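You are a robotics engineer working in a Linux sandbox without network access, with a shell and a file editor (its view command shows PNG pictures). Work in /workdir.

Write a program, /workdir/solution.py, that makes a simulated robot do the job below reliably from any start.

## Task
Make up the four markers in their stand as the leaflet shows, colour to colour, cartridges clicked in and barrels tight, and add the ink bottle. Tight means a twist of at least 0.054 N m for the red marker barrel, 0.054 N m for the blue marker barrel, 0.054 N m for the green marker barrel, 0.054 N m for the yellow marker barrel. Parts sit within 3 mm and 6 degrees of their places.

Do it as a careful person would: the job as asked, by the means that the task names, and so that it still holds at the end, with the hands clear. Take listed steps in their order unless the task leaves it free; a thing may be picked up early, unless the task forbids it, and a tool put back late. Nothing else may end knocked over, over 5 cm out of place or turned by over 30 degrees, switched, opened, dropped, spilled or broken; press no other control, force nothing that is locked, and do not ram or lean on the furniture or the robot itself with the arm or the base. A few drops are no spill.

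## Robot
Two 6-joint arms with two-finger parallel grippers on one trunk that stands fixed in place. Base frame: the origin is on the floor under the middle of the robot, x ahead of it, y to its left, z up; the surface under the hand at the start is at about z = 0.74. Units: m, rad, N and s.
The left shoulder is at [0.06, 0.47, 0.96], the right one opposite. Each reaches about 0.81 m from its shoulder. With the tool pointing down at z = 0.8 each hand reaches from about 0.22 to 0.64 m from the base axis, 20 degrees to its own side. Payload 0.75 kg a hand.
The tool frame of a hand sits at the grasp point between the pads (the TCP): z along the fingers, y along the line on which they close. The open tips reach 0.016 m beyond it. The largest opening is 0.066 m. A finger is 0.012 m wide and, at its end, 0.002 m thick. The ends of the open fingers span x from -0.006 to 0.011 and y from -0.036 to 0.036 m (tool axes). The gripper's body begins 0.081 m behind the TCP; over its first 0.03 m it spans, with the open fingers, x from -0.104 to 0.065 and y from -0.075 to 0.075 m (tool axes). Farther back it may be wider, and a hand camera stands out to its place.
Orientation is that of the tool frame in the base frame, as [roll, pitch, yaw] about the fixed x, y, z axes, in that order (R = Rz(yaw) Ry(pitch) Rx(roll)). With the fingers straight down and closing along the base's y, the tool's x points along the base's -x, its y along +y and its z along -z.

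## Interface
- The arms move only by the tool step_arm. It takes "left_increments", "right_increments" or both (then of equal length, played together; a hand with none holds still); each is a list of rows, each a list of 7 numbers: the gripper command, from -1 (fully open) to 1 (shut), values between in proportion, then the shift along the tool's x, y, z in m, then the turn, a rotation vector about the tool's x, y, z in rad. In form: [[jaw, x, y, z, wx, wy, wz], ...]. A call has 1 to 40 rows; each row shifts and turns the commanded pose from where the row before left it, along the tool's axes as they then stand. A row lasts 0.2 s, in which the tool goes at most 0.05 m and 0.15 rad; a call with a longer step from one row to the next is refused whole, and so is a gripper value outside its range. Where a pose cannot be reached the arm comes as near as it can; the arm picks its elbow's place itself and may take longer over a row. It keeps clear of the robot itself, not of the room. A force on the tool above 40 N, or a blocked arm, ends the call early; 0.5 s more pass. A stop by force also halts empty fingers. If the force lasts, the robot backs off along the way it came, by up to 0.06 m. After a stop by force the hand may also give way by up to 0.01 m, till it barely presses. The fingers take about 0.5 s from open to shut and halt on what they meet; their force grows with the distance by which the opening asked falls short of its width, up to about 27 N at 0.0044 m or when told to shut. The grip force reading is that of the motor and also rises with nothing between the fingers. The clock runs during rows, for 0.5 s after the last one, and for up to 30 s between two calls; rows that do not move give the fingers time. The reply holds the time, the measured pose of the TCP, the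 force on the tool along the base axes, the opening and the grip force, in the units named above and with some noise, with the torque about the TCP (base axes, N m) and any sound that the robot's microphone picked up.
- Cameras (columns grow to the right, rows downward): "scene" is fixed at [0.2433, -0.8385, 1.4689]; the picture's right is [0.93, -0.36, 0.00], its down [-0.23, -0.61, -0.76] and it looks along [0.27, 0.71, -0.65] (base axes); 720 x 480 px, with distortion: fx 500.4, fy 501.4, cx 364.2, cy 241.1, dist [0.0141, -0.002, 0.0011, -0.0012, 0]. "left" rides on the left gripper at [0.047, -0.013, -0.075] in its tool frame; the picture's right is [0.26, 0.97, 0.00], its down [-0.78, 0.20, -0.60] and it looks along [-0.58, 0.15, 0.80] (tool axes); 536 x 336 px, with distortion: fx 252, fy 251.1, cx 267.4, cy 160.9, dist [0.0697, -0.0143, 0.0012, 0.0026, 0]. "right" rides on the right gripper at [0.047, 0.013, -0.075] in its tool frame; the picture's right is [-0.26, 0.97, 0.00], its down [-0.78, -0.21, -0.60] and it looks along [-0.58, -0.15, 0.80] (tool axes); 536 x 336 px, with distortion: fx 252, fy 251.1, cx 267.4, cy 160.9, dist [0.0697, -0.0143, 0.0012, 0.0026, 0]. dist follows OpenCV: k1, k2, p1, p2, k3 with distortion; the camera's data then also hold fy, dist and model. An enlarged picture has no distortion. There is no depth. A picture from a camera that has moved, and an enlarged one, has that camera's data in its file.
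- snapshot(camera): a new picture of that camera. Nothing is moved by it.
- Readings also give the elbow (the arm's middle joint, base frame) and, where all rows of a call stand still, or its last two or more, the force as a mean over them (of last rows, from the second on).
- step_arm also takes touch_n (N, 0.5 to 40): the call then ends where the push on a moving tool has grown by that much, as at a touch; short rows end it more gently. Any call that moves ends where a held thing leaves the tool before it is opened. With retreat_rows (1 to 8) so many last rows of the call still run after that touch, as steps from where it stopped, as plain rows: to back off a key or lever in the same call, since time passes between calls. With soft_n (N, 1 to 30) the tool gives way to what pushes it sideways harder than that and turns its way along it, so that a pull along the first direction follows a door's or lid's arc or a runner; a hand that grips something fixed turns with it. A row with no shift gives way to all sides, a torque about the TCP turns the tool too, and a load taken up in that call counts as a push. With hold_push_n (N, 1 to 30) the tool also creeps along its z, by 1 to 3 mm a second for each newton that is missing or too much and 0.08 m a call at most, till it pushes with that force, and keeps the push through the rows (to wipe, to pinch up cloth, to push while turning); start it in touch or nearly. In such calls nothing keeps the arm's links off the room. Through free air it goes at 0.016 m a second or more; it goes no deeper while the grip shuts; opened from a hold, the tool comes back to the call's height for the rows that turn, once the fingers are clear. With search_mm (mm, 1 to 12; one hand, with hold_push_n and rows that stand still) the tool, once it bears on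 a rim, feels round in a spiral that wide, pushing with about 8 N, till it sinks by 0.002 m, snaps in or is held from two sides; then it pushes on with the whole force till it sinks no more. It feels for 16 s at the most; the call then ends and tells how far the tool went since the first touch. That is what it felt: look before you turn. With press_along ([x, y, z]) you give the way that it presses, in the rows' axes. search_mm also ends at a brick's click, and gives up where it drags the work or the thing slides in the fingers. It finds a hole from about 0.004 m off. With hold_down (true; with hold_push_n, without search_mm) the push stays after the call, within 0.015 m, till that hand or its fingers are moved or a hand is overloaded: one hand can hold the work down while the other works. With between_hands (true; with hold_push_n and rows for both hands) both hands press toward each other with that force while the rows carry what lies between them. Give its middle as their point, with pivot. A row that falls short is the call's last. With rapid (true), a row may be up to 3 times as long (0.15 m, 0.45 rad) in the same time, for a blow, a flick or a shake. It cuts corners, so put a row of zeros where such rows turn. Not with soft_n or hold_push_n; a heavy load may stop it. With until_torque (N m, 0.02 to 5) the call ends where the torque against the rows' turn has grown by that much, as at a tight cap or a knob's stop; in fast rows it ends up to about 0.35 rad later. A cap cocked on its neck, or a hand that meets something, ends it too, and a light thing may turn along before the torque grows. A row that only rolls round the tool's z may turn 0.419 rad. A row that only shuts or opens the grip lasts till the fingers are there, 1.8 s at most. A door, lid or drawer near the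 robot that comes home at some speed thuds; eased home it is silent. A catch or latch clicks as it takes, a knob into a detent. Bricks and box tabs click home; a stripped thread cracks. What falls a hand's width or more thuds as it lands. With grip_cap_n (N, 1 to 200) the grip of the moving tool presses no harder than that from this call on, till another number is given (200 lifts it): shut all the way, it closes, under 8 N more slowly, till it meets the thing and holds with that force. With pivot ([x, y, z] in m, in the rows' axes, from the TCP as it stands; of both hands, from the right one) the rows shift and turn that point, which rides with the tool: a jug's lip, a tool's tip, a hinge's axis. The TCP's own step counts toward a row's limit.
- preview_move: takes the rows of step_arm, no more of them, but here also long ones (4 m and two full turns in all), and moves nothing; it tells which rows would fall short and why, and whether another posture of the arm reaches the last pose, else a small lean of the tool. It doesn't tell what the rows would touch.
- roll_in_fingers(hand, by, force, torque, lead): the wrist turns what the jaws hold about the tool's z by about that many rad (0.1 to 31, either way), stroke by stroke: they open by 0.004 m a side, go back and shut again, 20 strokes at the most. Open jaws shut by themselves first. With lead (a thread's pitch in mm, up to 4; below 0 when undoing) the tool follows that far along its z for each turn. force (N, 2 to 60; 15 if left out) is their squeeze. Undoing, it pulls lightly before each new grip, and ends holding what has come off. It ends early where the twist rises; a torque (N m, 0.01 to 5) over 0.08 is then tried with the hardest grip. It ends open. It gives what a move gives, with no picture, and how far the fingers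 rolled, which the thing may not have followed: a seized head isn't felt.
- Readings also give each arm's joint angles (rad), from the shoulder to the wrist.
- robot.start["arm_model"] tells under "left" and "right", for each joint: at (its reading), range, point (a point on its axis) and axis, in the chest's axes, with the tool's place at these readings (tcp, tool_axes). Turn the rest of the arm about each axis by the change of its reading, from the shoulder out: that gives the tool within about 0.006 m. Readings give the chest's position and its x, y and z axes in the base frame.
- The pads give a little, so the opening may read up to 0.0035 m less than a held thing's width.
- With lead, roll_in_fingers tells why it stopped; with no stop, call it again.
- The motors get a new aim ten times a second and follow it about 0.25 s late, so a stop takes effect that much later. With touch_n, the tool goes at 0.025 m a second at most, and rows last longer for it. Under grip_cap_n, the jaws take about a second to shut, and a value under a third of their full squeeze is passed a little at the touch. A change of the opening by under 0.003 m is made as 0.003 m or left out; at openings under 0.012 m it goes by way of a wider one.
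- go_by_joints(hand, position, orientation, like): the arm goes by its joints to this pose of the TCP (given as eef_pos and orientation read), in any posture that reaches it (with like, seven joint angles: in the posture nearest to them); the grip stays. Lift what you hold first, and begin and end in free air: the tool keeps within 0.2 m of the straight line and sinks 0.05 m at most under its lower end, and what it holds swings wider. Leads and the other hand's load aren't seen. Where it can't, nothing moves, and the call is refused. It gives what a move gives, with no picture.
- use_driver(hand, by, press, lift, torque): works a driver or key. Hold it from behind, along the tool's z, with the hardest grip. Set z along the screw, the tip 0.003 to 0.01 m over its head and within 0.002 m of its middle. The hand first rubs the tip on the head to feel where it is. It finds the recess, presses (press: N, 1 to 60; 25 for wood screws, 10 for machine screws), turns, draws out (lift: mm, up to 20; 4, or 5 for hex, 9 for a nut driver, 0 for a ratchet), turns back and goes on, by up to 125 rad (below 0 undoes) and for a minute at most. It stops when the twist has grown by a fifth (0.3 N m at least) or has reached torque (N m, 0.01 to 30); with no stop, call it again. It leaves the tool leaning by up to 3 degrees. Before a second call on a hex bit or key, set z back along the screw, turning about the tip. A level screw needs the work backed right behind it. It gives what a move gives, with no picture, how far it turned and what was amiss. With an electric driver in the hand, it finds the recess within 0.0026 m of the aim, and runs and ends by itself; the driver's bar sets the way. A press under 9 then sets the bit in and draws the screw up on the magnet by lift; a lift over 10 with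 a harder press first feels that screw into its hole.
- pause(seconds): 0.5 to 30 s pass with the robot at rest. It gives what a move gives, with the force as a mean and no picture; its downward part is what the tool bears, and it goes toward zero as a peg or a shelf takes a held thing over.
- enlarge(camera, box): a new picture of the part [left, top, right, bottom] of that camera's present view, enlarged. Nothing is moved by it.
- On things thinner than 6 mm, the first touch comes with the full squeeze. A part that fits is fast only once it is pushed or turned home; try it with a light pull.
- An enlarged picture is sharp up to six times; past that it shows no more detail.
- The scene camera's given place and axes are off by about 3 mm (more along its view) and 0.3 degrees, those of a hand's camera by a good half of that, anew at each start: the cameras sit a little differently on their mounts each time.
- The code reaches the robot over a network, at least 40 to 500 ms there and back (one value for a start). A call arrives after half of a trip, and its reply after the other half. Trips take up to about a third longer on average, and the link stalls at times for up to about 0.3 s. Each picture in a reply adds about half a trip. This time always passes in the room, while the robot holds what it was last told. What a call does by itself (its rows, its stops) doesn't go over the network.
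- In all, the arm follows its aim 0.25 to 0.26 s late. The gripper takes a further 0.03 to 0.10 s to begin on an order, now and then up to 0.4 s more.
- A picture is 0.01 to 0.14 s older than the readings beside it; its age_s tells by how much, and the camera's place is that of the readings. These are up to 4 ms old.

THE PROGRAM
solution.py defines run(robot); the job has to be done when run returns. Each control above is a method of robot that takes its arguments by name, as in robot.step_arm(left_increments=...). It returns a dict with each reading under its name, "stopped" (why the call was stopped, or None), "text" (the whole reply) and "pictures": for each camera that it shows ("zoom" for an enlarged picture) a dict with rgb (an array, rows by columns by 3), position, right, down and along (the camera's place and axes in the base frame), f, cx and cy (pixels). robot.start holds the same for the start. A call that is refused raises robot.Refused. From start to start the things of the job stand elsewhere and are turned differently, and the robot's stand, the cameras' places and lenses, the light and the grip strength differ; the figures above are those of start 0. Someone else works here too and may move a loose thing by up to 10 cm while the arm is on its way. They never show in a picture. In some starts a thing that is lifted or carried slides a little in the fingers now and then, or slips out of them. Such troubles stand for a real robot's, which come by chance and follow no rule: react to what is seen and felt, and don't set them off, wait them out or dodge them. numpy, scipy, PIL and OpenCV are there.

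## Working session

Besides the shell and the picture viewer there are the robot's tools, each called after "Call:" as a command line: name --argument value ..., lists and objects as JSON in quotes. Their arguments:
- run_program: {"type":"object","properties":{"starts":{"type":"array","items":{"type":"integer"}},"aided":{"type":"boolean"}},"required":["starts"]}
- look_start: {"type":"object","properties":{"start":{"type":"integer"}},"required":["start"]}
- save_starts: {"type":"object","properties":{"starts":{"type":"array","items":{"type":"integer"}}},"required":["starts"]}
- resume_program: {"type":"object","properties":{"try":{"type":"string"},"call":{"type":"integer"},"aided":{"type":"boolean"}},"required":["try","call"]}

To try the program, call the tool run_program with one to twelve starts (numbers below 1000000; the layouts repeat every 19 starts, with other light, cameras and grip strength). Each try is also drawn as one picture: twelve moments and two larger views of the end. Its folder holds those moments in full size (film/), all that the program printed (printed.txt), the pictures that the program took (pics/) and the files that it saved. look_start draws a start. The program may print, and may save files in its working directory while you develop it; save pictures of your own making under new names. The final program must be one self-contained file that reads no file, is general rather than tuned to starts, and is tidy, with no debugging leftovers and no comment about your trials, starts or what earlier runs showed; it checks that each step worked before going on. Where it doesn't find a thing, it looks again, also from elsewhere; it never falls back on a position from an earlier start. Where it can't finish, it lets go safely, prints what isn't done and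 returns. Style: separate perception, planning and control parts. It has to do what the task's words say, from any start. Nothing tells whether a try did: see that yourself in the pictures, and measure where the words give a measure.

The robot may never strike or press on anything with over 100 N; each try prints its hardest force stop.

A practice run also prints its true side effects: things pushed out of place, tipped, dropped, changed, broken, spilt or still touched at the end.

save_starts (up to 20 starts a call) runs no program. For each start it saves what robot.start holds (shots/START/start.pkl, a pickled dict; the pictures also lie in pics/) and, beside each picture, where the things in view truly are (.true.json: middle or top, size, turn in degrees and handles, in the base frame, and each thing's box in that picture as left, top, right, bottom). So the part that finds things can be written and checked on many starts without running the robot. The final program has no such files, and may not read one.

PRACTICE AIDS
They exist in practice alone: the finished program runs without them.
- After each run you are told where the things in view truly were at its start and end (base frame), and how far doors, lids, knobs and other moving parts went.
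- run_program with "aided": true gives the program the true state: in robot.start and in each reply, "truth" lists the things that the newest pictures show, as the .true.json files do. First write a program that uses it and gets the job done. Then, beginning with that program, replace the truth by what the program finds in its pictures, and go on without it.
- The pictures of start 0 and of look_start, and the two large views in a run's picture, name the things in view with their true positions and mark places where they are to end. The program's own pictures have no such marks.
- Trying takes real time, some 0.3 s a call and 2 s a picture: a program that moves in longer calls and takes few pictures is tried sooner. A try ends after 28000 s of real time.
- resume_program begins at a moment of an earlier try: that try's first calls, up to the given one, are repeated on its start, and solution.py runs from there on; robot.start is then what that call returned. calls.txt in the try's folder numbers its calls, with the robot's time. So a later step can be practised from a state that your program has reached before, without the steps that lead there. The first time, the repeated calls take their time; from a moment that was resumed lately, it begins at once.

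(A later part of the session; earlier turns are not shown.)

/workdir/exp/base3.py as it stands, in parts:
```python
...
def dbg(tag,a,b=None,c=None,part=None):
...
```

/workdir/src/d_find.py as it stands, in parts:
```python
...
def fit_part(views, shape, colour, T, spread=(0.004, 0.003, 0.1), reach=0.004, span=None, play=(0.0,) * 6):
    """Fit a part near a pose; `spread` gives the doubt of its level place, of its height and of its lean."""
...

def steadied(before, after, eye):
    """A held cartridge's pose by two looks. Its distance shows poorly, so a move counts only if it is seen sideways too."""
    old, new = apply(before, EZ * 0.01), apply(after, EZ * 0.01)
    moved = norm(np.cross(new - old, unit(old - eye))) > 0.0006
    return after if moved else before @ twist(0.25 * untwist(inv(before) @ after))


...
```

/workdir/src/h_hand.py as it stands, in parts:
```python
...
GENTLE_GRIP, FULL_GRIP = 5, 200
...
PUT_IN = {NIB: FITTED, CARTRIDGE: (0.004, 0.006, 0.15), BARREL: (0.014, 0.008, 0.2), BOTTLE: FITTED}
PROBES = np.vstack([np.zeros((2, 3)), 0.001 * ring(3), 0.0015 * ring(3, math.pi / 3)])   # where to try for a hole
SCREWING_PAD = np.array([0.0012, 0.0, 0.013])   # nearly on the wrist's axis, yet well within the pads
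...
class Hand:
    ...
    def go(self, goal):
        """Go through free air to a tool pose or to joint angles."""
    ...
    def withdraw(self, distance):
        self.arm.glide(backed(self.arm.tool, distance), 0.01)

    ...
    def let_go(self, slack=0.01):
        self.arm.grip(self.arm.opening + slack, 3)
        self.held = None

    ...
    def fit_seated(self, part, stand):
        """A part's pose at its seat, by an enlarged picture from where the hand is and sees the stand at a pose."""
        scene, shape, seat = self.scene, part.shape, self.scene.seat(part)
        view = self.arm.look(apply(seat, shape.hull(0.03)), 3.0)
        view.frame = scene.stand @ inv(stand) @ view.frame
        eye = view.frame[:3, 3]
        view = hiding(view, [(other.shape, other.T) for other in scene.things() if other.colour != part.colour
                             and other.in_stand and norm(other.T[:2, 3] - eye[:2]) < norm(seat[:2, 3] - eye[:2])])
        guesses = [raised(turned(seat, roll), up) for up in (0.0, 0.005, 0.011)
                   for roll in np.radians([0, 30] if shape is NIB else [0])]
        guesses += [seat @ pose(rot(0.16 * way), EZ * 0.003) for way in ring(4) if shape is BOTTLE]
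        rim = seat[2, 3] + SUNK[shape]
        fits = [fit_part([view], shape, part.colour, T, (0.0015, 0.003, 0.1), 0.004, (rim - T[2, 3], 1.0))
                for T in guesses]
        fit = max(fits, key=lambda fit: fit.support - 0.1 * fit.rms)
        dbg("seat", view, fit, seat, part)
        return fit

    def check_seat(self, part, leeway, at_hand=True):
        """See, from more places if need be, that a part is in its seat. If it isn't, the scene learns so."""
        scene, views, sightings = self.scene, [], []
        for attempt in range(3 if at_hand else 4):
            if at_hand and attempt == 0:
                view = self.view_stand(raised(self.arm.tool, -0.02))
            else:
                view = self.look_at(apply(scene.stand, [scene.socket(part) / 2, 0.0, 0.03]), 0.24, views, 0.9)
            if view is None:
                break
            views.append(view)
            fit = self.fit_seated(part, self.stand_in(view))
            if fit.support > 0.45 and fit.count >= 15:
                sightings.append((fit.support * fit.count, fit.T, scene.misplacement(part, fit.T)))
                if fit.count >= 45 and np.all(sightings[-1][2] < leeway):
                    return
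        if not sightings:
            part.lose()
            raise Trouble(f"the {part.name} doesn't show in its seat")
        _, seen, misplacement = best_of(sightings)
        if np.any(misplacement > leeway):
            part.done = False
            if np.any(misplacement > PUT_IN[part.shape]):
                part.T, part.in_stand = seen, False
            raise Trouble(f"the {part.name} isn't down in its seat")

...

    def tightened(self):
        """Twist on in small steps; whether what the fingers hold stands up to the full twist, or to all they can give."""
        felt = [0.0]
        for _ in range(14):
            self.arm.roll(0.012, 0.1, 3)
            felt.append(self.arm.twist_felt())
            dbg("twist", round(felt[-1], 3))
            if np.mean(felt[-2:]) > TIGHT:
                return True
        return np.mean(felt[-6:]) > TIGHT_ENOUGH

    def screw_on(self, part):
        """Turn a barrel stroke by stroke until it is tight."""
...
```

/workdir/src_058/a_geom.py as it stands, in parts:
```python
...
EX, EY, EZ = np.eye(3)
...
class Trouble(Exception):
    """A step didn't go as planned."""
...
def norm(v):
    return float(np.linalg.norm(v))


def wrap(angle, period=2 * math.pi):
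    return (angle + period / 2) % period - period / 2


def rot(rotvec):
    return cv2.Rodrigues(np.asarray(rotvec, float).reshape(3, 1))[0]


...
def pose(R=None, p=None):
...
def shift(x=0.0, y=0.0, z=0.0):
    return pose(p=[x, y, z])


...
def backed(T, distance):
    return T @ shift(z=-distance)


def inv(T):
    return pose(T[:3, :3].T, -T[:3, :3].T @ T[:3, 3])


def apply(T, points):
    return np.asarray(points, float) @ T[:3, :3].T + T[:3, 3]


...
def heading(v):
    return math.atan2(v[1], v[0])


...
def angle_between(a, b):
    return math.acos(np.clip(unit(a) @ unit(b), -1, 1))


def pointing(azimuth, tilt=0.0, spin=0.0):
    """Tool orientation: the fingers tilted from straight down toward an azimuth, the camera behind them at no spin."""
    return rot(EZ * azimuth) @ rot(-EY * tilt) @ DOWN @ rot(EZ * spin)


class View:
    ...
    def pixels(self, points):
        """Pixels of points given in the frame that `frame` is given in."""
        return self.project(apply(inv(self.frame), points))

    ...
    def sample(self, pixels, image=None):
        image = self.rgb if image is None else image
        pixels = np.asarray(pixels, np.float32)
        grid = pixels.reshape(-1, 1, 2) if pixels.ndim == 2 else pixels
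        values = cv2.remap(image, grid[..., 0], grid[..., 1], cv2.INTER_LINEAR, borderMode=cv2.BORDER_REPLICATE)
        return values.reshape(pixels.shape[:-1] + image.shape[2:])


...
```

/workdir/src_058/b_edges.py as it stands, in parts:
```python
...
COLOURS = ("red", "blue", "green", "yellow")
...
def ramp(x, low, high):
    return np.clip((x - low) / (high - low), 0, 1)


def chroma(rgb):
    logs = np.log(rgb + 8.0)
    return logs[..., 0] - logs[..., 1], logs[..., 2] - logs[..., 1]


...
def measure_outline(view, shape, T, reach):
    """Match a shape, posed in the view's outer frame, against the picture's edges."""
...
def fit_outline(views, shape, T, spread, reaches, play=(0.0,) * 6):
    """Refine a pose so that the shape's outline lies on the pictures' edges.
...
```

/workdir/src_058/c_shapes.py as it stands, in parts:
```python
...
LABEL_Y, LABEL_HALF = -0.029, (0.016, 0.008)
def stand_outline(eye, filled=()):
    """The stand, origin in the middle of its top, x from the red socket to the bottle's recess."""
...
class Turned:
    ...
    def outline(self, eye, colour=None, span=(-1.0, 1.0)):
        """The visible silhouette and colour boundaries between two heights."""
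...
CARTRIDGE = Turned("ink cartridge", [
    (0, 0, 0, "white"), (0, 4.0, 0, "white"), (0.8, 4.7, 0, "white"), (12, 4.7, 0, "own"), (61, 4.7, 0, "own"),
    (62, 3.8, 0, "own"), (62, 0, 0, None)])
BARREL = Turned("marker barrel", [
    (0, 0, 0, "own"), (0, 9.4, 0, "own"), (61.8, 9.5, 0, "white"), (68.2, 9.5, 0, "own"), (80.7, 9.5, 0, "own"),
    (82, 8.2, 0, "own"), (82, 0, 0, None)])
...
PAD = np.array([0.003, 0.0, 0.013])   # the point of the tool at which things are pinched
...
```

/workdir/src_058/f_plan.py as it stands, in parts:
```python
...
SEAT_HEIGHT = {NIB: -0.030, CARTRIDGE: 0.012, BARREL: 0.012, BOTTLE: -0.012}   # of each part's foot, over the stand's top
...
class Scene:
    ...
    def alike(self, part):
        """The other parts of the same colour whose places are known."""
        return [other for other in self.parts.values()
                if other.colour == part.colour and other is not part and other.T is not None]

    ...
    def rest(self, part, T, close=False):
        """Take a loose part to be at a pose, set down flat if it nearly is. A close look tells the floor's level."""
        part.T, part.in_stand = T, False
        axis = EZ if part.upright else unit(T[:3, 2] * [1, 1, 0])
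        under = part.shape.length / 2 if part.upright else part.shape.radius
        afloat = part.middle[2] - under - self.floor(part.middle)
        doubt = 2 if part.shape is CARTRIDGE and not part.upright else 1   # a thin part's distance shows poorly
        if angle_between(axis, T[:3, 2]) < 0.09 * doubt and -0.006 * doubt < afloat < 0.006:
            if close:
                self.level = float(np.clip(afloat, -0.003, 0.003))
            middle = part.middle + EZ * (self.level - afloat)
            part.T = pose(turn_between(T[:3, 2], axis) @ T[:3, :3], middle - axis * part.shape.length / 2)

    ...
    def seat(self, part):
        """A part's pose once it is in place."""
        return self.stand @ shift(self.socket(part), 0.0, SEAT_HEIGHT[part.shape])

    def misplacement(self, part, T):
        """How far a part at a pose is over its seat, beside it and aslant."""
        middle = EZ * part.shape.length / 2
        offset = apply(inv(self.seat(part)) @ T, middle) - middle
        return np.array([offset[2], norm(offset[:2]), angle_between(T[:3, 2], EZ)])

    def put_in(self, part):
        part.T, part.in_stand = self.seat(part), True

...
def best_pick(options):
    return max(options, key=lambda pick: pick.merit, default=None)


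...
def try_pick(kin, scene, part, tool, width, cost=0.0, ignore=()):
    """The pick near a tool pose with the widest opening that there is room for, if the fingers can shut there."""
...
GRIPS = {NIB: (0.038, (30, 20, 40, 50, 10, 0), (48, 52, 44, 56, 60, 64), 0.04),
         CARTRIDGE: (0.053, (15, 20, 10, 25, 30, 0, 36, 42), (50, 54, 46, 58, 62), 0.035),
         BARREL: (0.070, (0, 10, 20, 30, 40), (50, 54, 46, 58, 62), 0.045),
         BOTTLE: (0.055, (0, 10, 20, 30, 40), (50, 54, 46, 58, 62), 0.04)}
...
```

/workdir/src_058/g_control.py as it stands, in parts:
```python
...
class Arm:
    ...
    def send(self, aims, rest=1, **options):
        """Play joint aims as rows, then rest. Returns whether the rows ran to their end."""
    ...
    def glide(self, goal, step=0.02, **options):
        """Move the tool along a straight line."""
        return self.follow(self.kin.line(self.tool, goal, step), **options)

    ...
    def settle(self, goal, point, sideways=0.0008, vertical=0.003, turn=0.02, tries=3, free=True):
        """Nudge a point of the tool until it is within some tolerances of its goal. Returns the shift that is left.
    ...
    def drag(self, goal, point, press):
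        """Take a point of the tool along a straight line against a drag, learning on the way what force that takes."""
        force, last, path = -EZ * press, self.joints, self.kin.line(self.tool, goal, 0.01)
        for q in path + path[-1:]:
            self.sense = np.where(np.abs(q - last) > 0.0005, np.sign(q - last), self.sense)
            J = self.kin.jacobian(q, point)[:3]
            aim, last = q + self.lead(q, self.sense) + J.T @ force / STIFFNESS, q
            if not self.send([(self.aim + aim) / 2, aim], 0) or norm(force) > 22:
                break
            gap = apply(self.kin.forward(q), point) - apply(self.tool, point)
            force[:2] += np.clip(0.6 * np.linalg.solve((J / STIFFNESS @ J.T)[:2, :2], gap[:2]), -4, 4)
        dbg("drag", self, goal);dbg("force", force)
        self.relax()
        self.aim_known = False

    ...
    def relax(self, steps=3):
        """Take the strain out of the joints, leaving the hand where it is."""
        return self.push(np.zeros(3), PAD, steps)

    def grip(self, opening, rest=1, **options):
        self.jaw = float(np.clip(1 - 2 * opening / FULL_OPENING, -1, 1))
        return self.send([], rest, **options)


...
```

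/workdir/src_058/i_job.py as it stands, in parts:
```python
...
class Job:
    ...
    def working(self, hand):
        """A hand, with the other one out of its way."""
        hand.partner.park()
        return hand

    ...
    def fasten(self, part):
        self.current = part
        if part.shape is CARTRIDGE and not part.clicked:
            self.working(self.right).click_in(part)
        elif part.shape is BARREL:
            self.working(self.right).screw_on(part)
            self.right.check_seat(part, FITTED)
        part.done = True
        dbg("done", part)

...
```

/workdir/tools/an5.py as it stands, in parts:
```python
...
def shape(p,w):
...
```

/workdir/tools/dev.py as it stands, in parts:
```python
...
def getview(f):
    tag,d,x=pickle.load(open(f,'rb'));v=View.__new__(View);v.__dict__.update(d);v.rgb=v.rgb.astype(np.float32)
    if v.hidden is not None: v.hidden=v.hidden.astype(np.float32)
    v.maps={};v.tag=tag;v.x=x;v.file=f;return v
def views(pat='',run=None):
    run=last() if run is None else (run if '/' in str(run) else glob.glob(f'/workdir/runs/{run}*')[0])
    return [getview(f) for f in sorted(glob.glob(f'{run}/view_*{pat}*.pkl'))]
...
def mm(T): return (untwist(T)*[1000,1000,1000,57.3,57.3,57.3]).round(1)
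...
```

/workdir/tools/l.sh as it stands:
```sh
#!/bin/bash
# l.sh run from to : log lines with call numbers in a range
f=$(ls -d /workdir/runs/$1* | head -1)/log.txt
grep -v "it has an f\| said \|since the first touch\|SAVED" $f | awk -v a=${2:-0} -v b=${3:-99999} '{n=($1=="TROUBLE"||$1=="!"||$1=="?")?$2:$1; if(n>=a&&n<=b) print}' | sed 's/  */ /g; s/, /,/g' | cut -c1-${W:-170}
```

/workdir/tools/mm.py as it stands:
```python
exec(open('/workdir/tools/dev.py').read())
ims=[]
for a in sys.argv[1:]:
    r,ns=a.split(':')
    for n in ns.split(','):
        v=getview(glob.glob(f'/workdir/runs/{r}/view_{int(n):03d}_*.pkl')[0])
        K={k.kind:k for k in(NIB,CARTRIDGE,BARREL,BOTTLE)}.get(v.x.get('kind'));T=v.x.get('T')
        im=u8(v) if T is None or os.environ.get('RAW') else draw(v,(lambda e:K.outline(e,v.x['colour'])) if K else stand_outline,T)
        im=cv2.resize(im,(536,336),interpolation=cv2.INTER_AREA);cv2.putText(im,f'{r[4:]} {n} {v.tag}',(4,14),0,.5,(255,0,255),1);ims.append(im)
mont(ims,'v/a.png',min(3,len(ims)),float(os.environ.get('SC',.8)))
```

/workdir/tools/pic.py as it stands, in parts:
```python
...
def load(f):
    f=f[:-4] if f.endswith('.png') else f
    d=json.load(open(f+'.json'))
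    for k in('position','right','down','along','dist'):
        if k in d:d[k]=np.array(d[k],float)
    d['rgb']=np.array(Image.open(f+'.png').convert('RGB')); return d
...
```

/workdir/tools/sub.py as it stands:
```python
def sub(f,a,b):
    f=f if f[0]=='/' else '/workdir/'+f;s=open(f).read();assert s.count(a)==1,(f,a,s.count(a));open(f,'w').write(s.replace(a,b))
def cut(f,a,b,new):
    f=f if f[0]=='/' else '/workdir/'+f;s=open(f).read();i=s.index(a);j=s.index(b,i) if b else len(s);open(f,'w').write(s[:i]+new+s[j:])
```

```bash
cd /workdir && python3 - <<'E'
exec(open('/workdir/tools/sub.py').read())
sub('src/f_plan.py','''        doubt = 2 if part.shape is CARTRIDGE and not part.upright else 1   # a thin part's distance shows poorly
''','''        doubt = 1 if part.upright or (close and part.shape is not CARTRIDGE) else 2   # thin or far parts show poorly
''')
sub('src/g_control.py','''        for q in path + path[-1:]:
            self.sense = np.where(np.abs(q - last)''','''        for k, q in enumerate(path + path[-1:]):
            self.sense = np.where(np.abs(q - last)''')
sub('src/g_control.py','''            if not self.send([(self.aim + aim) / 2, aim], 0) or norm(force) > 22:
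''','''            rows = 6 if k < 4 else 2   # slowly up to the first touch
            if not self.send(np.linspace(self.aim, aim, rows + 1)[1:], 0) or norm(force) > 22:
''')
E
W=150 tools/l.sh 058_start82 628 662; echo; W=150 tools/l.sh 058_start82 712 730; for r in 76:486 77:390 89:479; do n=${r#*:}; echo == $r; W=120 tools/l.sh 058_start${r%:*} $((n-135)) $((n+40)) | grep -v " stand v" | awk '/probe/{printf "%s ",$4; next} /held/{if(++h<3||t)print; next} /TROUBLE/{t=1} {print}' | cut -c1-260| grep -v "take\|shut\|lifted\|meet"; done
```

```text
 636 take r [-0.3,-0.2,0.3] lag [0,18,10,2,-6,-3] w 0.0352
 637 shut r [0.3,0.0,-0.2] lag [0,18,9,3,0,-4] w 0.018
 638 lifted r [1.7,0.7,0.7] lag [0,-20,-7,3,5,-2] w 0.018
 639 held v114 ([-0.1,-1.5,-0.8,-0.4,0.5,0.0],0.95,101) 
 641 stand v115 ([-1.0,1.5,-0.3,0.0,0.1,-0.1],0.34,74) 
TROUBLE 641 trouble Trouble("the stand isn't where it was") ['advance','deliver','insert','approach_seat','stand_in']
 646 locate v116 ([0.4,-0.1,0.5,1.0,0.4,0.1],0.83,146) ('',array([ 0.4412,-0.0972,-0.0695]))
 648 stand v117 ([-1.6,1.5,-0.2,0.0,0.1,-0.2],0.45,90) 
TROUBLE 648 trouble Trouble("the stand isn't where it was") ['advance','deliver','insert','approach_seat','stand_in']
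 653 locate v118 ([0.0,-0.1,1.0,0.9,0.0,-0.0],0.96,170) ('',array([ 0.4412,-0.0973,-0.0702]))
 655 stand v119 ([-1.6,1.9,0.0,0.1,0.1,-0.1],0.52,100) 
TROUBLE 655 trouble Trouble("the stand isn't where it was") ['advance','deliver','insert','approach_seat','stand_in']
 660 locate v120 ([-0.2,-0.3,1.5,0.8,-0.0,-0.0],0.97,166) ('',array([ 0.441 ,-0.0975,-0.0706]))

 715 neck r [1.1,1.8,9.0] lag [-5,33,8,6,-7,-8] w 0.0176
 720 stand v128 ([-0.0,-0.1,-1.2,0.0,0.2,0.1],0.53,107) 
TROUBLE 720 trouble Trouble("the stand isn't where it was") ['advance','deliver','check_seat','stand_in']
 726 locate v129 ([0.1,0.1,-0.3,2.7,-0.1,0.0],0.94,322) ('',array([ 0.4404,-0.097 ,-0.0698]))
 730 stand v130 ([0.3,-0.3,-0.4,0.1,-0.4,0.2],0.93,246) 
== 76:486
 351 held v70 ([-1.1,-0.0,-0.1,-0.4,-1.0,0.1],0.8,99) 
 356 held v72 ([0.2,-0.1,0.2,-0.0,0.1,-0.2],0.79,98) 
[0.8,2.8,14.4] [0.9,2.8,8.9] [-0.8,2.8,8.8] [1.2,1.2,8.6] [0.6,2.5,8.9] [-0.3,1.8,8.7] [0.8,2.9,8.6] [-0.5,1.8,8.8] TROUBLE 486 trouble Trouble("the red nib unit didn't go in") ['advance','deliver','insert']
 491 locate v88 ([0.6,0.9,1.6,0.3,-0.3,0.3],0.99,204) ('',array([ 0.4445,-0.0775,-0.6569]))
 495 held v90 ([-0.4,0.4,-0.1,0.5,0.4,0.0],0.84,106) 
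[0.6,0.2,2.1]  516 seat v93 ([-0.1,0.3,0.1,0.1,0.2,-0.6],0.89,81) 
516 done red nib unit 797.4 cpu 65
 520 inspect v94 ([4.3,-2.1,-2.8,-0.6,-0.4,-0.0],0.98,57) 
520 pick red ink cartridge L merit 2.14 tilt 15 open 25 811.3
== 77:390
 255 held v54 ([0.0,-0.1,0.1,-0.1,-0.0,-0.0],0.84,107) 
 264 received r [0.9,-0.9,-0.6] lag [2,20,2,7,-5,6] w 0.015
 267 held v57 ([0.4,-1.7,-0.6,-1.0,-0.5,0.6],0.81,95) 
[0.6,0.8,11.5] [0.1,1.3,11.7] [1.6,-0.0,11.8] [1.2,0.5,11.7] [-0.2,0.7,11.3] [-0.4,0.6,11.6] [0.7,1.0,11.9] [1.4,1.3,11.9] TROUBLE 390 trouble Trouble("the green nib unit didn't go in") ['advance','deliver','insert']
 395 locate v75 ([0.2,0.0,-1.5,4.9,0.2,0.1],0.97,198) ('',array([ 0.4269,-0.0907,-0.2209]))
 399 held v77 ([-0.5,0.4,-2.4,0.5,-0.1,0.1],0.73,93) 
[1.0,-0.6,2.8]  420 seat v80 ([-0.1,0.3,0.8,-0.1,0.5,-0.6],0.94,87) 
420 done green nib unit 707.4 cpu 61
 424 inspect v81 ([-0.6,1.3,0.4,2.3,-0.1,-0.7],0.94,147) 
424 pick red nib unit L merit -1.72 tilt 31 open 26 719.3
== 89:479
 346 held v66 ([-0.1,-0.1,0.1,-0.2,0.1,-0.1],0.78,97) 
[1.2,1.3,11.6]  364 held v68 ([-0.1,-0.2,0.1,-0.3,0.1,-0.2],0.78,99) 
[1.3,1.3,11.6] [1.9,1.1,11.6] [0.7,1.0,11.5] [0.9,1.5,11.8] [1.7,0.8,11.9] [1.4,1.8,11.6] [0.5,-0.3,10.5] TROUBLE 479 trouble Trouble("the green nib unit didn't go in") ['advance','deliver','insert']
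 484 locate v82 ([-0.0,0.4,-0.1,0.8,0.1,0.1],0.97,190) ('',array([ 0.4147,-0.0864,-1.1327]))
 488 held v84 ([0.3,0.2,-0.1,0.4,-0.1,-0.1],0.84,106) 
[0.6,2.3,11.6]  506 held v86 ([-0.1,0.2,0.0,0.3,0.2,0.1],0.81,101) 
[0.4,-0.5,3.1] 
```

```bash
cd /workdir && SC=0.9 python3 tools/mm.py 058_start82:115,119,128; sed -n '/^def measure_outline/,/^class Fit/p' src/b_edges.py; sed -n '/^def stand_outline/,/^def /p' src/c_shapes.py; grep -n "^MATERIALS" -A16 src/*.py | cut -c1-160; sed -n '/^def likeness/,/^def /p;/^def white_of/,/^def /p' src/[ab]_*.py
```

```text
def measure_outline(view, shape, T, reach):
    """Match a shape, posed in the view's outer frame, against the picture's edges."""
    C = inv(view.frame) @ T
    points, tangents, inward, materials, weights = shape(inv(C)[:3, 3]).arrays()
    seen = apply(C, points)
    pixels = view.project(seen)
    keep = view.inside(pixels, 3) & (seen[:, 2] > 0.015)
    if len(points):
        keep &= view.sample(pixels, view.hidden) < 0.5
    if keep.sum() < 4:
        return None
    points, pixels, seen = points[keep], pixels[keep], seen[keep]
    along = unit(view.project(seen + 1e-4 * tangents[keep] @ C[:3, :3].T) - pixels)
    normals = np.column_stack([-along[:, 1], along[:, 0]])
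    inner = view.project(seen + 1e-4 * inward[keep] @ C[:3, :3].T) - pixels
    normals *= -np.sign(np.sum(normals * inner, 1, keepdims=True) + 1e-12)
    offsets, quality = find_edges(view, pixels, normals, materials[keep], reach)
    return {"points": points, "pixels": pixels, "normals": normals, "offsets": offsets, "quality": quality,
            "weights": weights[keep]}


def fit_outline(views, shape, T, spread, reaches, play=(0.0,) * 6):
    """Refine a pose so that the shape's outline lies on the pictures' edges.

    `shape(eye)` gives the outline seen from `eye`; `spread` is the prior's deviation along and about the shape's axes,
    `play` one more motion that it is apt to make.
    """
    result = Fit(T, np.diag(np.square(spread)) + np.outer(play, play))
    prior, information = T, np.linalg.inv(result.covariance)
    for reach in reaches:
        found = [(v, m) for v in views for m in [measure_outline(v, shape, T, reach)] if m is not None]
        if not found:
            break

        def distances(X):
            return np.concatenate([np.sum((v.pixels(apply(X, m["points"])) - m["pixels"]) * m["normals"], 1)
                                   for v, m in found])

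        offsets, quality, weights = (np.concatenate([m[key] for _, m in found])
                                     for key in ("offsets", "quality", "weights"))
        J = np.column_stack([distances(T @ twist(1e-5 * axis)) / 1e-5 for axis in np.eye(6)])
        step = np.zeros(6)
        from_prior = untwist(inv(prior) @ T)
        for scale in np.geomspace(reach, max(0.2 * reach, 0.6), 6):
            residual = offsets - J @ step
            w = weights * quality / (1 + (residual / scale) ** 2) ** 2 / max(scale, 1.0) ** 2
            H = J.T @ (J * w[:, None]) + information
            step = np.linalg.solve(H, J.T @ (w * offsets) - information @ from_prior)
        T = T @ twist(step)
        residual = offsets - J @ step
        good = (quality > 0.2) & (np.abs(residual) < 1.5)
        rms = math.sqrt(np.mean(residual[good] ** 2)) if good.any() else 9.0
        result = Fit(T, np.linalg.inv(H), len(good), int(good.sum()), float(np.sum(weights * good) / np.sum(weights)), rms)
    return result

def stand_outline(eye, filled=()):
    """The stand, origin in the middle of its top, x from the red socket to the bottle's recess."""
    outline = Outline()
    for colour, x in SOCKET_X.items():
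        centre = np.array([x, LABEL_Y, 0.0002])
        for sign in (-1, 1):
            middle = centre + sign * EY * LABEL_HALF[1]
            outline.add_line(middle - EX * 0.013, middle + EX * 0.013, -sign * EY, colour, 0.002)
            middle = centre + sign * EX * LABEL_HALF[0]
            outline.add_line(middle - EY * 0.005, middle + EY * 0.005, -sign * EX, colour, 0.001)
        if colour not in filled:
            for k in range(6):
                out = flat(math.pi / 6 + k * math.pi / 3)
                middle, half = np.array([x, 0, -0.0004]) + out * SOCKET_APOTHEM, np.cross(EZ, out) * 0.0035
                outline.add_line(middle - half, middle + half, -out, "shade", 0.002, 0.3)
    if "bottle" not in filled:
        out = ring(30)
        outline.add([RECESS_X, 0, -0.0004] + out * RECESS_RADIUS, np.cross(EZ, out), -out, "shade", 0.3)
    for axis, other, half, length in ((EX, EY, *STAND_HALF), (EY, EX, *STAND_HALF[::-1])):
        for sign in (-1, 1):
            out, run = sign * axis, other * (length - 0.006)
            if eye @ out < half:
                middle = out * (half - 0.0005) - EZ * 0.0003
                outline.add_line(middle - run, middle + run, -out, "wood", 0.004)
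            elif eye @ out > half + 0.15 * eye[2]:
                middle = out * half - EZ * 0.0345
                outline.add_line(middle - run, middle + run, EZ, "wood", 0.006, 0.3)
    return outline


class Turned:
    """A part that is round or six-sided about its z axis, which points up once it is in place.

    Each row of the profile (in mm, from the bottom's middle round to the top's) holds the height, the radius, the
    number of sides (0 if round) and the material from there to the next row; "own" is the part's colour.
    """

    def __init__(self, kind, profile, bore=0.0):
        self.kind, self.bore = kind, bore
        self.z, self.r = (np.array([row[k] for row in profile]) / 1000 for k in (0, 1))
        self.sides, self.materials = ([row[k] for row in profile] for k in (2, 3))
        self.length, self.radius = self.z.max(), self.r.max()
        self.normals = unit(np.column_stack([np.diff(self.z), -np.diff(self.r)]))
        outer = self.r / np.where(self.sides, math.cos(math.pi / 6), 1)
        self.cylinders = np.array([[self.z[k], self.z[k + 1], max(outer[k:k + 2])]
                                   for k in range(len(profile) - 1) if self.z[k + 1] - self.z[k] > 0.0005])

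    def contains(self, points):
        z = points[..., 2]
        row = np.clip(np.searchsorted(self.z, z) - 1, 0, len(self.z) - 1)
        angle = np.arctan2(points[..., 1], points[..., 0])
        out = np.hypot(points[..., 0], points[..., 1])
        out = out * np.where(np.array(self.sides)[row], np.cos(angle % (math.pi / 3) - math.pi / 6), 1)
        return (z > 0) & (z < self.length) & (out < np.interp(z, self.z, self.r) - 0.0002)

    def hull(self, margin=0.0):
        """Points all round the part."""
        return np.vstack([ring(8) * (radius + margin) + EZ * z for low, high, radius in self.cylinders
                          for z in np.linspace(low - margin, high + margin, int((high - low) / 0.008) + 2)])

    def outline(self, eye, colour=None, span=(-1.0, 1.0)):
        """The visible silhouette and colour boundaries between two heights."""
        found = Outline()
        materials = [colour if material == "own" else material for material in self.materials]
        for k in range(len(self.normals)):
            self.add_flanks(found, eye, k, materials[k])
            if k and self.r[k] > 0.002:
                self.add_rim(found, eye, k, materials[k - 1], materials[k])
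        if self.bore and eye[2] > self.length + 0.5 * norm(eye[:2]):
            out = ring(20)
            found.add(out * self.bore + EZ * (self.length - 0.0005), np.cross(EZ, out), -out, "shade", 0.5)
        columns = found.arrays()
        points = columns[0]
        sight = points[:, None] + unit(eye - points)[:, None] * np.linspace(0.001, 0.03, 16)[:, None]
        keep = ~self.contains(sight).any(1) & (points[:, 2] >= span[0]) & (points[:, 2] <= span[1])
        found.parts = [[column[keep] for column in columns]]
        return found

    def add_flanks(self, outline, eye, k, material):
        (z0, z1), (r0, r1), (across, up) = self.z[k:k + 2], self.r[k:k + 2], self.normals[k]
        if z1 - z0 < 0.003 or material is None:
            return
        if self.sides[k]:
            facing = across * (ring(6, math.pi / 6) @ eye - r0) + up * (eye[2] - z0) > 0
            outs = ring(6)[facing != np.roll(facing, 1)] / math.cos(math.pi / 6)
            for out in ring(6)[facing & np.roll(facing, 1)] / math.cos(math.pi / 6):
                outline.add_line(out * r0 + EZ * z0, out * r1 + EZ * z1, np.cross(EZ, out), "crease", 0.003, 0.7)
        else:
            cosine = (r0 - up / across * (eye[2] - z0)) / (norm(eye[:2]) + 1e-9)
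            outs = [flat(heading(eye) + sign * math.acos(cosine)) for sign in (-1, 1) if abs(cosine) < 0.95]
        for out in outs:
            outline.add_line(out * r0 + EZ * z0, out * r1 + EZ * z1, -out, material, 0.002)

    def add_rim(self, outline, eye, k, below, above):
        out = ring(36, math.pi / 36)
        face = ring(6, math.pi / 6).repeat(6, axis=0) if self.sides[k] else out
        points = out * (self.r[k] / np.sum(out * face, 1))[:, None] + EZ * self.z[k]
        seen = [np.sum((face * across + EZ * up) * (eye - points), 1) > 0 for across, up in self.normals[k - 1:k + 1]]
        for side, material, other, sign in ((0, below, above, -1), (1, above, below, 1)):
            if material is not None:
                boundary = other == "white" and material != "white"
                pick = seen[side] & (~seen[1 - side] | boundary)
                across, up = self.normals[k - 1 + side]
                outline.add(points[pick], np.cross(EZ, face[pick]), sign * (EZ * across - face[pick] * up), material,
                            min(1.0, self.r[k] / 0.004))


NIB = Turned("nib unit", [
    (0, 0, 0, "own"), (0, 0.75, 0, "own"), (6.5, 2.5, 0, "own"), (8, 2.5, 0, "white"), (8, 2.9, 0, "white"),
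    (14.5, 5.0, 0, "white"), (18, 5.0, 0, "own"), (18, 6.9, 6, "own"), (19.4, 8.2, 6, "own"), (42, 8.2, 6, "own"),
    (42, 7.0, 0, "white"), (50.5, 7.0, 0, "white"), (50.9, 6.6, 0, "white"), (50.9, 0, 0, None)], bore=0.005)
NIB_POINT = 0.018   # how far the point stands out from the six-sided body
CARTRIDGE = Turned("ink cartridge", [
    (0, 0, 0, "white"), (0, 4.0, 0, "white"), (0.8, 4.7, 0, "white"), (12, 4.7, 0, "own"), (61, 4.7, 0, "own"),
    (62, 3.8, 0, "own"), (62, 0, 0, None)])
BARREL = Turned("marker barrel", [
    (0, 0, 0, "own"), (0, 9.4, 0, "own"), (61.8, 9.5, 0, "white"), (68.2, 9.5, 0, "own"), (80.7, 9.5, 0, "own"),
    (82, 8.2, 0, "own"), (82, 0, 0, None)])
BOTTLE = Turned("ink bottle", [
    (0, 0, 0, "dark"), (0, 16.5, 0, "dark"), (1.5, 17.8, 0, "dark"), (40, 17.8, 0, "dark"), (44, 15.8, 0, "dark"),
    (48.5, 10.6, 0, "white"), (62, 10.6, 0, "white"), (63, 10, 0, "white"), (63, 0, 0, None)])
COLLAR = Turned("collar", [
    (0, 0, 0, "pale wood"), (0, 10, 0, "pale wood"), (19, 10, 0, "pale wood"), (19, 0, 0, None)], bore=0.0056)

BOARD_HALF, BOARD_HEIGHT = (0.16, 0.13), 0.008


def board_outline(eye):
def likeness(rgb, name, white):
    """How well (0 to 1) picture colours match a named material; `white` is the table's colour."""
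    light = (rgb / white).max(-1)
    if name == "dark":
        return 1 - ramp(light, 0.30, 0.48)
    a, b = chroma(rgb)
    a0, b0 = chroma(white)
    a, b = a - a0, b - b0
    saturation = np.hypot(a, b)
    if name == "white":
        return (1 - ramp(saturation, 0.15, 0.30)) * ramp(light, 0.12, 0.24)
    hue, tolerance, low, high = HUES[name]
    off = np.abs(wrap(np.degrees(np.arctan2(b, a)) - hue, 360))
    score = (1 - ramp(off, 0.7 * tolerance, 1.3 * tolerance)) * ramp(saturation, low, high) * ramp(light, 0.05, 0.10)
    if name == "mat":
        score = score * (1 - ramp(saturation, 0.36, 0.48))
    if "wood" in name:
        score = score * (1 - ramp(saturation, 0.75, 0.95))
    return score


def tint(rgb, name, white):
def white_of(view):
    """Colour of the table top: the commonest bright, nearly grey colour that isn't the mats' blue."""
    rgb = cv2.blur(view.rgb, (5, 5))[::3, ::3].reshape(-1, 3)
    a, b = chroma(rgb)
    grey = (np.hypot(a, b) < 0.25) & (b - a < 0.17) & (rgb.max(1) < 252) & (rgb.mean(1) > 70)
    if grey.sum() < 50:
        return np.full(3, 240.0)
    rgb = rgb[grey]
    light = rgb.mean(1)
    return np.median(rgb[light >= np.percentile(light, 65)], axis=0)


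class Outline:
    """Points on a thing's edges: direction of the edge, the way to its inner side, and that side's material."""

    def __init__(self):
        self.parts = []

    def add(self, points, tangents, inward, material, weight=1.0):
        points = np.asarray(points, float).reshape(-1, 3)
        if len(points):
            count = len(points)
            self.parts.append((points, np.broadcast_to(tangents, points.shape), np.broadcast_to(inward, points.shape),
                               np.full(count, material, object), np.full(count, weight)))

    def add_line(self, a, b, inward, material, spacing, weight=1.0):
        a, b = np.asarray(a, float), np.asarray(b, float)
        count = max(2, int(round(norm(b - a) / spacing)))
        along = (np.arange(count)[:, None] + 0.5) / count
        self.add(a + along * (b - a), unit(b - a), inward, material, weight)

    def arrays(self):
        if not self.parts:
            return [np.zeros((0, 3))] * 3 + [np.zeros(0, object), np.zeros(0)]
        return [np.concatenate(column) for column in zip(*self.parts)]


def find_edges(view, pixels, normals, materials, reach):
```

View /workdir/v/a.png

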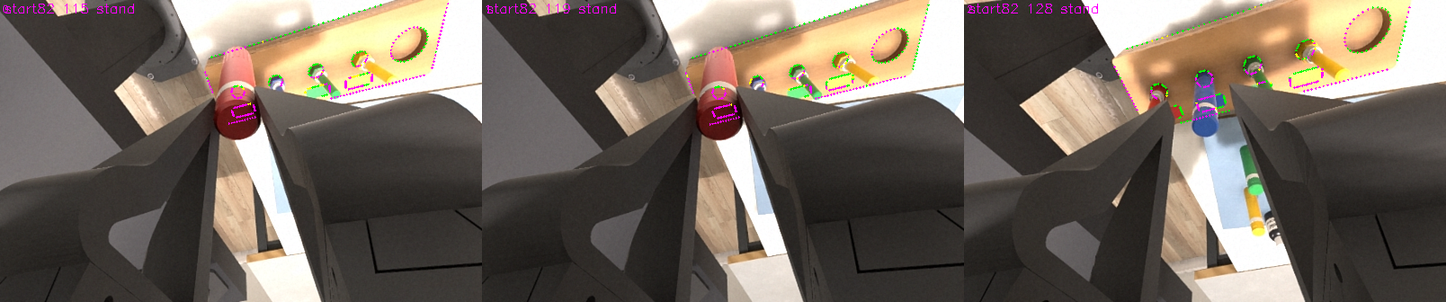

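```bash
cd /workdir && sed -n '/^def find_edges/,/^def /p;/^HUES/,/^def likeness/p;/^def tint/,/^def white_of/p' src/b_edges.py | grep -v "^$"; cat > tools/t43.py <<'E'
exec(open('/workdir/tools/dev.py').read())
for n in (115,128,130):
    v=getview(glob.glob(f'/workdir/runs/058_start82/view_{n:03d}_*.pkl')[0]);T=v.x['T']
    P=apply(T,[[.13,-.03,0],[.13,.03,0],[.08,-.03,0],[.08,.03,0],[.0,-.03,0],[.052,LABEL_Y,0],[0,LABEL_Y,0]])
    c=v.sample(v.pixels(P));a,b=chroma(c);a0,b0=chroma(v.white)
    print(n,v.white,c.round().astype(int).tolist(),np.degrees(np.arctan2(b-b0,a-a0)).round(),np.hypot(a-a0,b-b0).round(2))
E
python3 tools/t43.py
```

```text
HUES = {"red": (0, 28, 0.30, 0.55), "blue": (130, 30, 0.33, 0.48), "green": (214, 32, 0.20, 0.40),
        "yellow": (278, 15, 0.28, 0.45), "wood": (308, 20, 0.10, 0.19),
        "pale wood": (308, 26, 0.04, 0.11), "mat": (137, 32, 0.07, 0.13)}
def ramp(x, low, high):
    return np.clip((x - low) / (high - low), 0, 1)
def chroma(rgb):
    logs = np.log(rgb + 8.0)
    return logs[..., 0] - logs[..., 1], logs[..., 2] - logs[..., 1]
def likeness(rgb, name, white):
def tint(rgb, name, white):
    """How far picture colours lean toward a named hue; it outlasts the gloss that greys a part's flanks."""
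    (a, b), (a0, b0), hue = chroma(rgb), chroma(white), math.radians(HUES[name][0])
    return (a - a0) * math.cos(hue) + (b - b0) * math.sin(hue)
def white_of(view):
def find_edges(view, pixels, normals, materials, reach):
    """Offset along each outward normal to the likeliest edge with that material inside, and its quality."""
    step, gap = 0.5, 5
    offsets = np.arange(-reach - 5, reach + 5.01, step)
    line = pixels[:, None] + offsets[None, :, None] * normals[:, None]
    side = np.column_stack([-normals[:, 1], normals[:, 0]])[:, None]
    profile = sum(view.sample(line + k * side) for k in (-1.0, 0.0, 1.0)) / 3
    slope = np.linalg.norm(ndimage.gaussian_filter1d(profile, 1.8, axis=1, order=1), axis=-1) / step
    smooth = ndimage.gaussian_filter1d(profile, 1.0, axis=1)
    inner, outer = np.roll(smooth, gap, axis=1), np.roll(smooth, -gap, axis=1)
    contrast = np.linalg.norm(inner - outer, axis=-1) / (0.5 * np.linalg.norm(inner + outer, axis=-1) + 30)
    match, sharp = np.zeros(slope.shape), ramp(contrast, 0.04, 0.22)
    for name in set(materials):
        rows = materials == name
        if name == "shade":
            match[rows] = ramp(outer[rows].sum(-1) / (inner[rows].sum(-1) + 20), 1.1, 1.6)
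        elif name == "crease":
            match[rows] = ramp(np.sum(unit(inner[rows]) * unit(outer[rows]), -1), 0.95, 0.98)
            sharp[rows] = ramp(contrast[rows], 0.02, 0.08)
        elif name == "white":
            match[rows] = 0.6 * likeness(inner[rows], name, view.white)
        else:
            alike = likeness(inner[rows], name, view.white)
            if name in COLOURS:
                within, without = tint(inner[rows], name, view.white), tint(outer[rows], name, view.white)
                alike = np.maximum(alike, 0.6 * ramp(within - without, 0.05, 0.2) * ramp(within, -0.05, 0.1))
            match[rows] = alike * (1 - 0.9 * likeness(outer[rows], name, view.white))
            if name == "dark":   # a label may cover it
                match[rows] = np.maximum(match[rows], 0.3)
    peak = (slope >= np.roll(slope, 1, axis=1)) & (slope > np.roll(slope, -1, axis=1)) & (np.abs(offsets) <= reach)
    quality = peak * match * sharp * (view.sample(line, view.hidden) < 0.5)
    best = np.argmax(quality * np.exp(-0.5 * (offsets / reach) ** 2) * slope ** 0.3, axis=1)
    best = np.clip(best, 1, len(offsets) - 2)
    rows = np.arange(len(pixels))
    before, at, after = slope[rows, best - 1], slope[rows, best], slope[rows, best + 1]
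    fraction = np.clip(0.5 * (before - after) / np.minimum(before - 2 * at + after, -1e-6), -0.5, 0.5)
    return offsets[best] + step * fraction, quality[rows, best]
class Fit:
    """A fitted pose and its covariance, with the outline's points that were tried and the count and share found."""
    def __init__(self, T, covariance, tried=0, count=0, support=0.0, rms=9.0):
        self.T, self.covariance, self.tried, self.count, self.rms = T, covariance, tried, count, rms
        self.support = self.score = support
def measure_outline(view, shape, T, reach):
115 [220.16 219.64 216.18] [[255, 246, 168], [255, 251, 175], [254, 199, 50], [255, 254, 187], [146, 255, 173], [255, 255, 156], [145, 255, 172]] [ -85.  -88.  -79.  -90. -146.  -90. -146.] [0.35 0.33 1.28 0.28 0.65 0.46 0.65]
128 [220.16 219.64 216.18] [[255, 221, 150], [255, 255, 178], [233, 167, 32], [255, 238, 173], [104, 94, 87], [255, 255, 137], [106, 96, 89]] [-69. -90. -78. -77. -33. -90. -29.] [0.38 0.33 1.49 0.3  0.11 0.58 0.11]
130 [220.16 219.64 216.18] [[255, 200, 143], [254, 209, 158], [123, 100, 78], [181, 137, 105], [52, 121, 64], [90, 78, 70], [53, 121, 64]] [ -52.  -53.  -48.  -42. -143.  -35. -143.] [0.38 0.31 0.29 0.35 0.96 0.15 0.95]
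```

```bash
cd /workdir && cat > tools/t44.py <<'E'
exec(open('/workdir/tools/dev.py').read())
out=[]
for r in ('058_start82','058_start77'):
  for v in views('stand',r):
    f=fit_outline([v],lambda e:stand_outline(e,list(COLOURS)),v.x['prior'],[.006,.006,.002,.008,.008,.03],(14,8,4,3,2));out.append((f.support,*f.T[:3,3]))
pickle.dump(out,open(sys.argv[1],'wb'))
E
python3 tools/t44.py /tmp/a.pkl; python3 - <<'E'
exec(open('/workdir/tools/sub.py').read())
sub('/workdir/src/b_edges.py','''    off = np.abs(wrap(np.degrees(np.arctan2(b, a)) - hue, 360))
    score = (1 - ramp(off, 0.7''','''    off = wrap(np.degrees(np.arctan2(b, a)) - hue, 360)
    if name == "wood":   # it turns yellowish where its red is overexposed
        off = np.where((rgb[..., 0] > 250) & (off < 0), 0.3 * off, off)
    score = (1 - ramp(np.abs(off), 0.7''')
E
python3 tools/t44.py /tmp/b.pkl; python3 -c "
import pickle,numpy as np
a,b=(np.array(pickle.load(open(f'/tmp/{x}.pkl','rb'))) for x in 'ab')
k=np.argsort(a[:,0])[:12];print(a[k,0].round(2),b[k,0].round(2),(1000*np.linalg.norm(a[k,1:]-b[k,1:],axis=1)).round(1),(b-a)[:,0].min())"; awk 'length>125' src/*.py; W=170 tools/l.sh 058_start77 420 545 | grep -v " stand v\|meet"; W=170 tools/l.sh 058_start77 1640 1800 | grep -v " stand v" | awk '/probe/{printf "%s ",$4; next} {print}'
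```

```text
[0.2  0.28 0.33 0.37 0.4  0.41 0.42 0.42 0.42 0.43 0.44 0.46] [0.4  0.4  0.47 0.37 0.4  0.41 0.42 0.42 0.57 0.43 0.44 0.46] [0.1 0.1 0.3 0.  0.  0.  0.  0.  0.2 0.  0.  0. ] -0.004545454545454519
 420 seat v80 ([-0.1,0.3,0.8,-0.1,0.5,-0.6],0.94,87) 
420 done green nib unit 707.4 cpu 61
 424 inspect v81 ([-0.6,1.3,0.4,2.3,-0.1,-0.7],0.94,147) 
424 pick red nib unit L merit -1.72 tilt 31 open 26 719.3
 434 take l [-0.1,-0.9,-1.0] lag [0,16,9,-1,-8,-3] w 0.0273
 435 shut l [-0.1,-0.9,-1.1] lag [0,15,10,-1,-9,-3] w 0.0154
 436 lifted l [1.6,-0.3,-0.4] lag [0,-20,-7,0,9,-1] w 0.015
 437 held v82 ([-0.7,2.7,-0.6,2.2,-0.7,12.9],0.85,104) 
 441 held v84 ([-0.2,-0.7,-0.2,0.9,-0.2,1.6],0.74,86) 
 456 probe l [1.3,-1.6,12.6] lag [2,33,-2,3,-6,-9] w 0.015
 458 held v86 ([0.8,1.9,0.1,2.5,-1.0,-0.1],0.76,89) 
 469 probe l [1.4,0.7,14.8] lag [12,31,5,-9,-16,8] w 0.015
 471 held v88 ([-6.0,-11.9,2.0,-13.8,6.7,-1.0],0.62,77) 
 482 probe l [-0.2,-0.4,19.6] lag [7,21,11,14,-1,-12] w 0.015
 484 held v90 ([-3.9,-6.5,1.5,-8.5,5.4,0.2],0.64,81) 
 494 probe l [1.5,-1.5,27.8] lag [4,37,6,-12,1,10] w 0.015
 496 held v92 ([0.2,0.6,1.1,-2.1,1.2,0.9],0.78,97) 
 514 probe l [-0.3,-1.1,11.7] lag [10,41,10,9,-3,-13] w 0.015
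 516 held v94 ([-7.3,-11.9,4.6,-20.0,11.0,-1.3],0.7,88) 
 528 probe l [1.0,-0.5,12.2] lag [6,16,18,5,-5,-1] w 0.015
 530 held v96 ([-8.0,-12.3,-0.6,-16.4,11.0,0.1],0.86,69) 
TROUBLE 530 trouble Trouble('a pose is out of reach') ['advance','deliver','insert','align','glide','line']
 536 locate v97 ([1.9,0.3,-0.6,3.2,0.1,0.3],0.97,390) ('',array([ 0.4269,-0.0903,-0.2208]))
TROUBLE 537 trouble Trouble("the red nib unit can't be handed over as it is held") ['advance','deliver','receive']
 539 locate v98 ([0.4,0.2,-0.4,3.0,0.1,0.0],0.98,391) ('',array([ 0.4273,-0.0903,-0.2206]))
 1642 take r [-1.1,-0.1,-0.5] lag [2,17,11,-6,-9,11] w 0.0367
 1643 shut r [-0.5,-0.3,-1.3] lag [3,17,8,-6,-2,12] w 0.0196
 1644 lifted r [0.5,2.4,-0.1] lag [2,-20,-6,-3,6,7] w 0.0196
 1645 held v318 ([-0.3,-1.2,0.6,-0.2,-0.3,-0.0],0.76,62) 
 1649 held v320 ([-0.8,-1.2,-0.2,-0.6,0.9,0.0],0.65,53) 
[4.6,1.6,8.9]  1666 held v322 ([0.8,1.7,-0.5,2.2,-1.3,0.0],0.61,50) 
[5.3,2.1,8.8]  1679 held v324 ([-0.8,9.1,1.8,8.7,1.3,-0.1],0.81,67) 
[4.3,2.3,8.7]  1693 held v326 ([-0.1,4.4,-0.0,4.7,0.1,-0.0],0.82,65) 
[1.4,1.3,14.6]  1703 held v328 ([0.1,-0.1,-0.1,-0.1,-0.1,-0.0],0.71,56) 
[2.3,1.6,11.9]  1718 held v330 ([0.1,-0.1,0.2,-0.3,-0.1,-0.0],0.73,58) 
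[3.6,3.4,11.1]  1733 held v332 ([0.0,-0.3,-0.1,-0.2,-0.1,-0.0],0.76,60) 
[2.8,2.2,11.9]  1748 held v334 ([0.0,-0.1,-0.1,-0.0,-0.0,-0.0],0.75,59) 
[2.3,2.5,10.5] TROUBLE 1764 trouble Trouble("the ink bottle didn't go in") ['advance','deliver','insert']
 1769 locate v336 ([-0.1,0.8,-1.3,5.3,0.2,-0.1],0.89,133) ('',array([ 0.4268,-0.09 ,-0.2238]))
 1773 held v338 ([0.0,-0.3,0.0,-0.4,0.0,0.0],0.8,63) 
[0.1,0.7,10.4]  1790 held v340 ([0.1,0.1,0.1,0.1,-0.1,0.0],0.76,61) 
```

```bash
cd /workdir && python3 - <<'E'
exec(open('/workdir/tools/sub.py').read())
sub('src/d_find.py','''def steadied(''','''def leaning_poses(view, shape, colour, seat, mouth):
    """The likeliest poses of a part that leans far over in a socket, whose mouth is at a height along the part."""
    def score(T):
        found = measure_outline(view, lambda eye: shape.outline(eye, colour), T,
                                0.003 * view.focal[0] / norm(view.frame[:3, 3] - T[:3, 3]))
        return np.mean(found["quality"]) if found else 0.0

    leans = [(x, y, 0.0) for x, y in itertools.product(np.arange(-7, 8) * 0.06, repeat=2) if math.hypot(x, y) < 0.44]
    poses = [seat @ pose(rot(np.array(lean)), EZ * mouth) @ shift(z=0.003 - mouth) for lean in leans]
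    return sorted(poses, key=score)[-4:]


def steadied(''')
sub('src/h_hand.py','''        fits = [fit_part([view], shape, part.colour, T, (0.0015, 0.003, 0.1), 0.004, (rim - T[2, 3], 1.0))
                for T in guesses]
        fit = max(fits, key=lambda fit: fit.support - 0.1 * fit.rms)
''','''
        def best_fit(poses):
            fits = [fit_part([view], shape, part.colour, T, (0.0015, 0.003, 0.1), 0.004, (rim - T[2, 3], 1.0)) for T in poses]
            return max(fits, key=lambda fit: fit.support - 0.1 * fit.rms)

        fit = best_fit(guesses)
        if shape is BARREL and fit.support < 0.6:
            fit = best_fit(guesses + leaning_poses(view, shape, part.colour, seat, -SEAT_HEIGHT[BARREL]))
''')
sub('src/h_hand.py','''            if np.any(misplacement > PUT_IN[part.shape]):
                part.T, part.in_stand = seen, False
''','''            if part.shape is BARREL and misplacement[0] < PUT_IN[BARREL][0] and misplacement[2] > ASKEW:
                part.T = seen
            elif np.any(misplacement > PUT_IN[part.shape]):
                part.T, part.in_stand = seen, False
''')
sub('src/h_hand.py','''PROBES =''','''ASKEW = 0.12   # the lean from which a marker has to be set upright before its barrel is turned
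PROBES =''')
sub('src/h_hand.py','''    def tightened(self):''','''    def straighten(self, part):
        """Pinch a marker that leans in its socket and bring its top over the socket; it swivels between the pads."""
        arm, scene = self.arm, self.scene
        top, goal = (apply(T, EZ * GRIPS[BARREL][0]) for T in (part.T, scene.seat(part)))
        tools = [(pose(pointing(heading(top - goal), tilt, spin), top) @ pose(p=-PAD), abs(tilt))
                 for tilt in (0.0, -0.3, 0.3, -0.6, 0.6) for spin in (0.0, math.pi)]
        options = [try_pick(self.kin, scene, part, tool, 2 * BARREL.radius, cost, scene.alike(part)) for tool, cost in tools]
        pick = best_pick(filter(None, options))
        if pick is None:
            part.in_stand = False
            raise Trouble(f"the {part.name} can't be set upright where it is")
        arm.grip(pick.opening)
        self.go(backed(pick.tool, 0.04))
        arm.settle(backed(pick.tool, 0.04), PAD)
        arm.glide(pick.tool, 0.006)
        arm.grip(0.0, 2, grip_cap_n=GENTLE_GRIP)
        dbg("pinched", arm, pick.tool)
        arm.glide(pose(p=(goal - top) * [1, 1, 0]) @ pick.tool, 0.003)
        arm.relax()
        self.let_go()
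        scene.put_in(part)
        self.withdraw(0.05)
        self.check_seat(part, PUT_IN[BARREL])

    def tightened(self):''')
sub('src/i_job.py','''            self.working(self.right).screw_on(part)
''','''            if angle_between(part.T[:3, 2], EZ) > ASKEW:
                self.working(self.right).straighten(part)
            self.working(self.right).screw_on(part)
''')
E
cat > tools/t45.py <<'E'
exec(open('/workdir/tools/dev.py').read())
import time
for n in (196,198,200,203,205,207,209):
    v=getview(glob.glob(f'/workdir/runs/058_start77/view_{n:03d}_*.pkl')[0]);seat=v.x['prior'];t=time.time()
    fits=[fit_part([v],BARREL,'yellow',T,(.0015,.003,.1),.004,(seat[2,3]-T[2,3],1)) for T in leaning_poses(v,BARREL,'yellow',seat,-.012)]
    f=max(fits,key=lambda f:f.support-.1*f.rms);print(n,mm(inv(seat)@f.T),round(f.support,2),f.count,round(time.time()-t,1))
E
python3 tools/t45.py; awk 'length>125' src/*.py; grep -n SAVED runs/058_start77/log.txt | tail -5
```

```text
196 [ 6.5  0.3  6.9 -0.1 14.  -0.4] 0.85 128 0.6
198 [ 5.3  0.9  8.   0.1 14.  -0.9] 0.85 128 0.7
200 [ 5.   0.7  6.9 -1.  14.3 -0.3] 0.84 127 0.6
203 [ 7.8  0.3  6.8  0.1 14.3 -0.5] 0.89 112 0.5
205 [ 6.3  2.1  7.   0.1 14.  -0.9] 0.87 130 0.6
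207 [ 4.3  1.   6.3 -1.3 14.4 -0.3] 0.84 127 0.6
209 [ 4.6  1.   7.6  0.3 14.2 -0.5] 0.83 125 0.6
            fits = [fit_part([view], shape, part.colour, T, (0.0015, 0.003, 0.1), 0.004, (rim - T[2, 3], 1.0)) for T in poses]
260:SAVED yellow_ink_cartridge call 919 1540.2
299:SAVED red_marker_barrel call 1030 1774.8
336:SAVED blue_marker_barrel call 1141 2014.7
374:SAVED green_marker_barrel call 1239 2231.7
530:SAVED ink_bottle call 1886 3328.1
```

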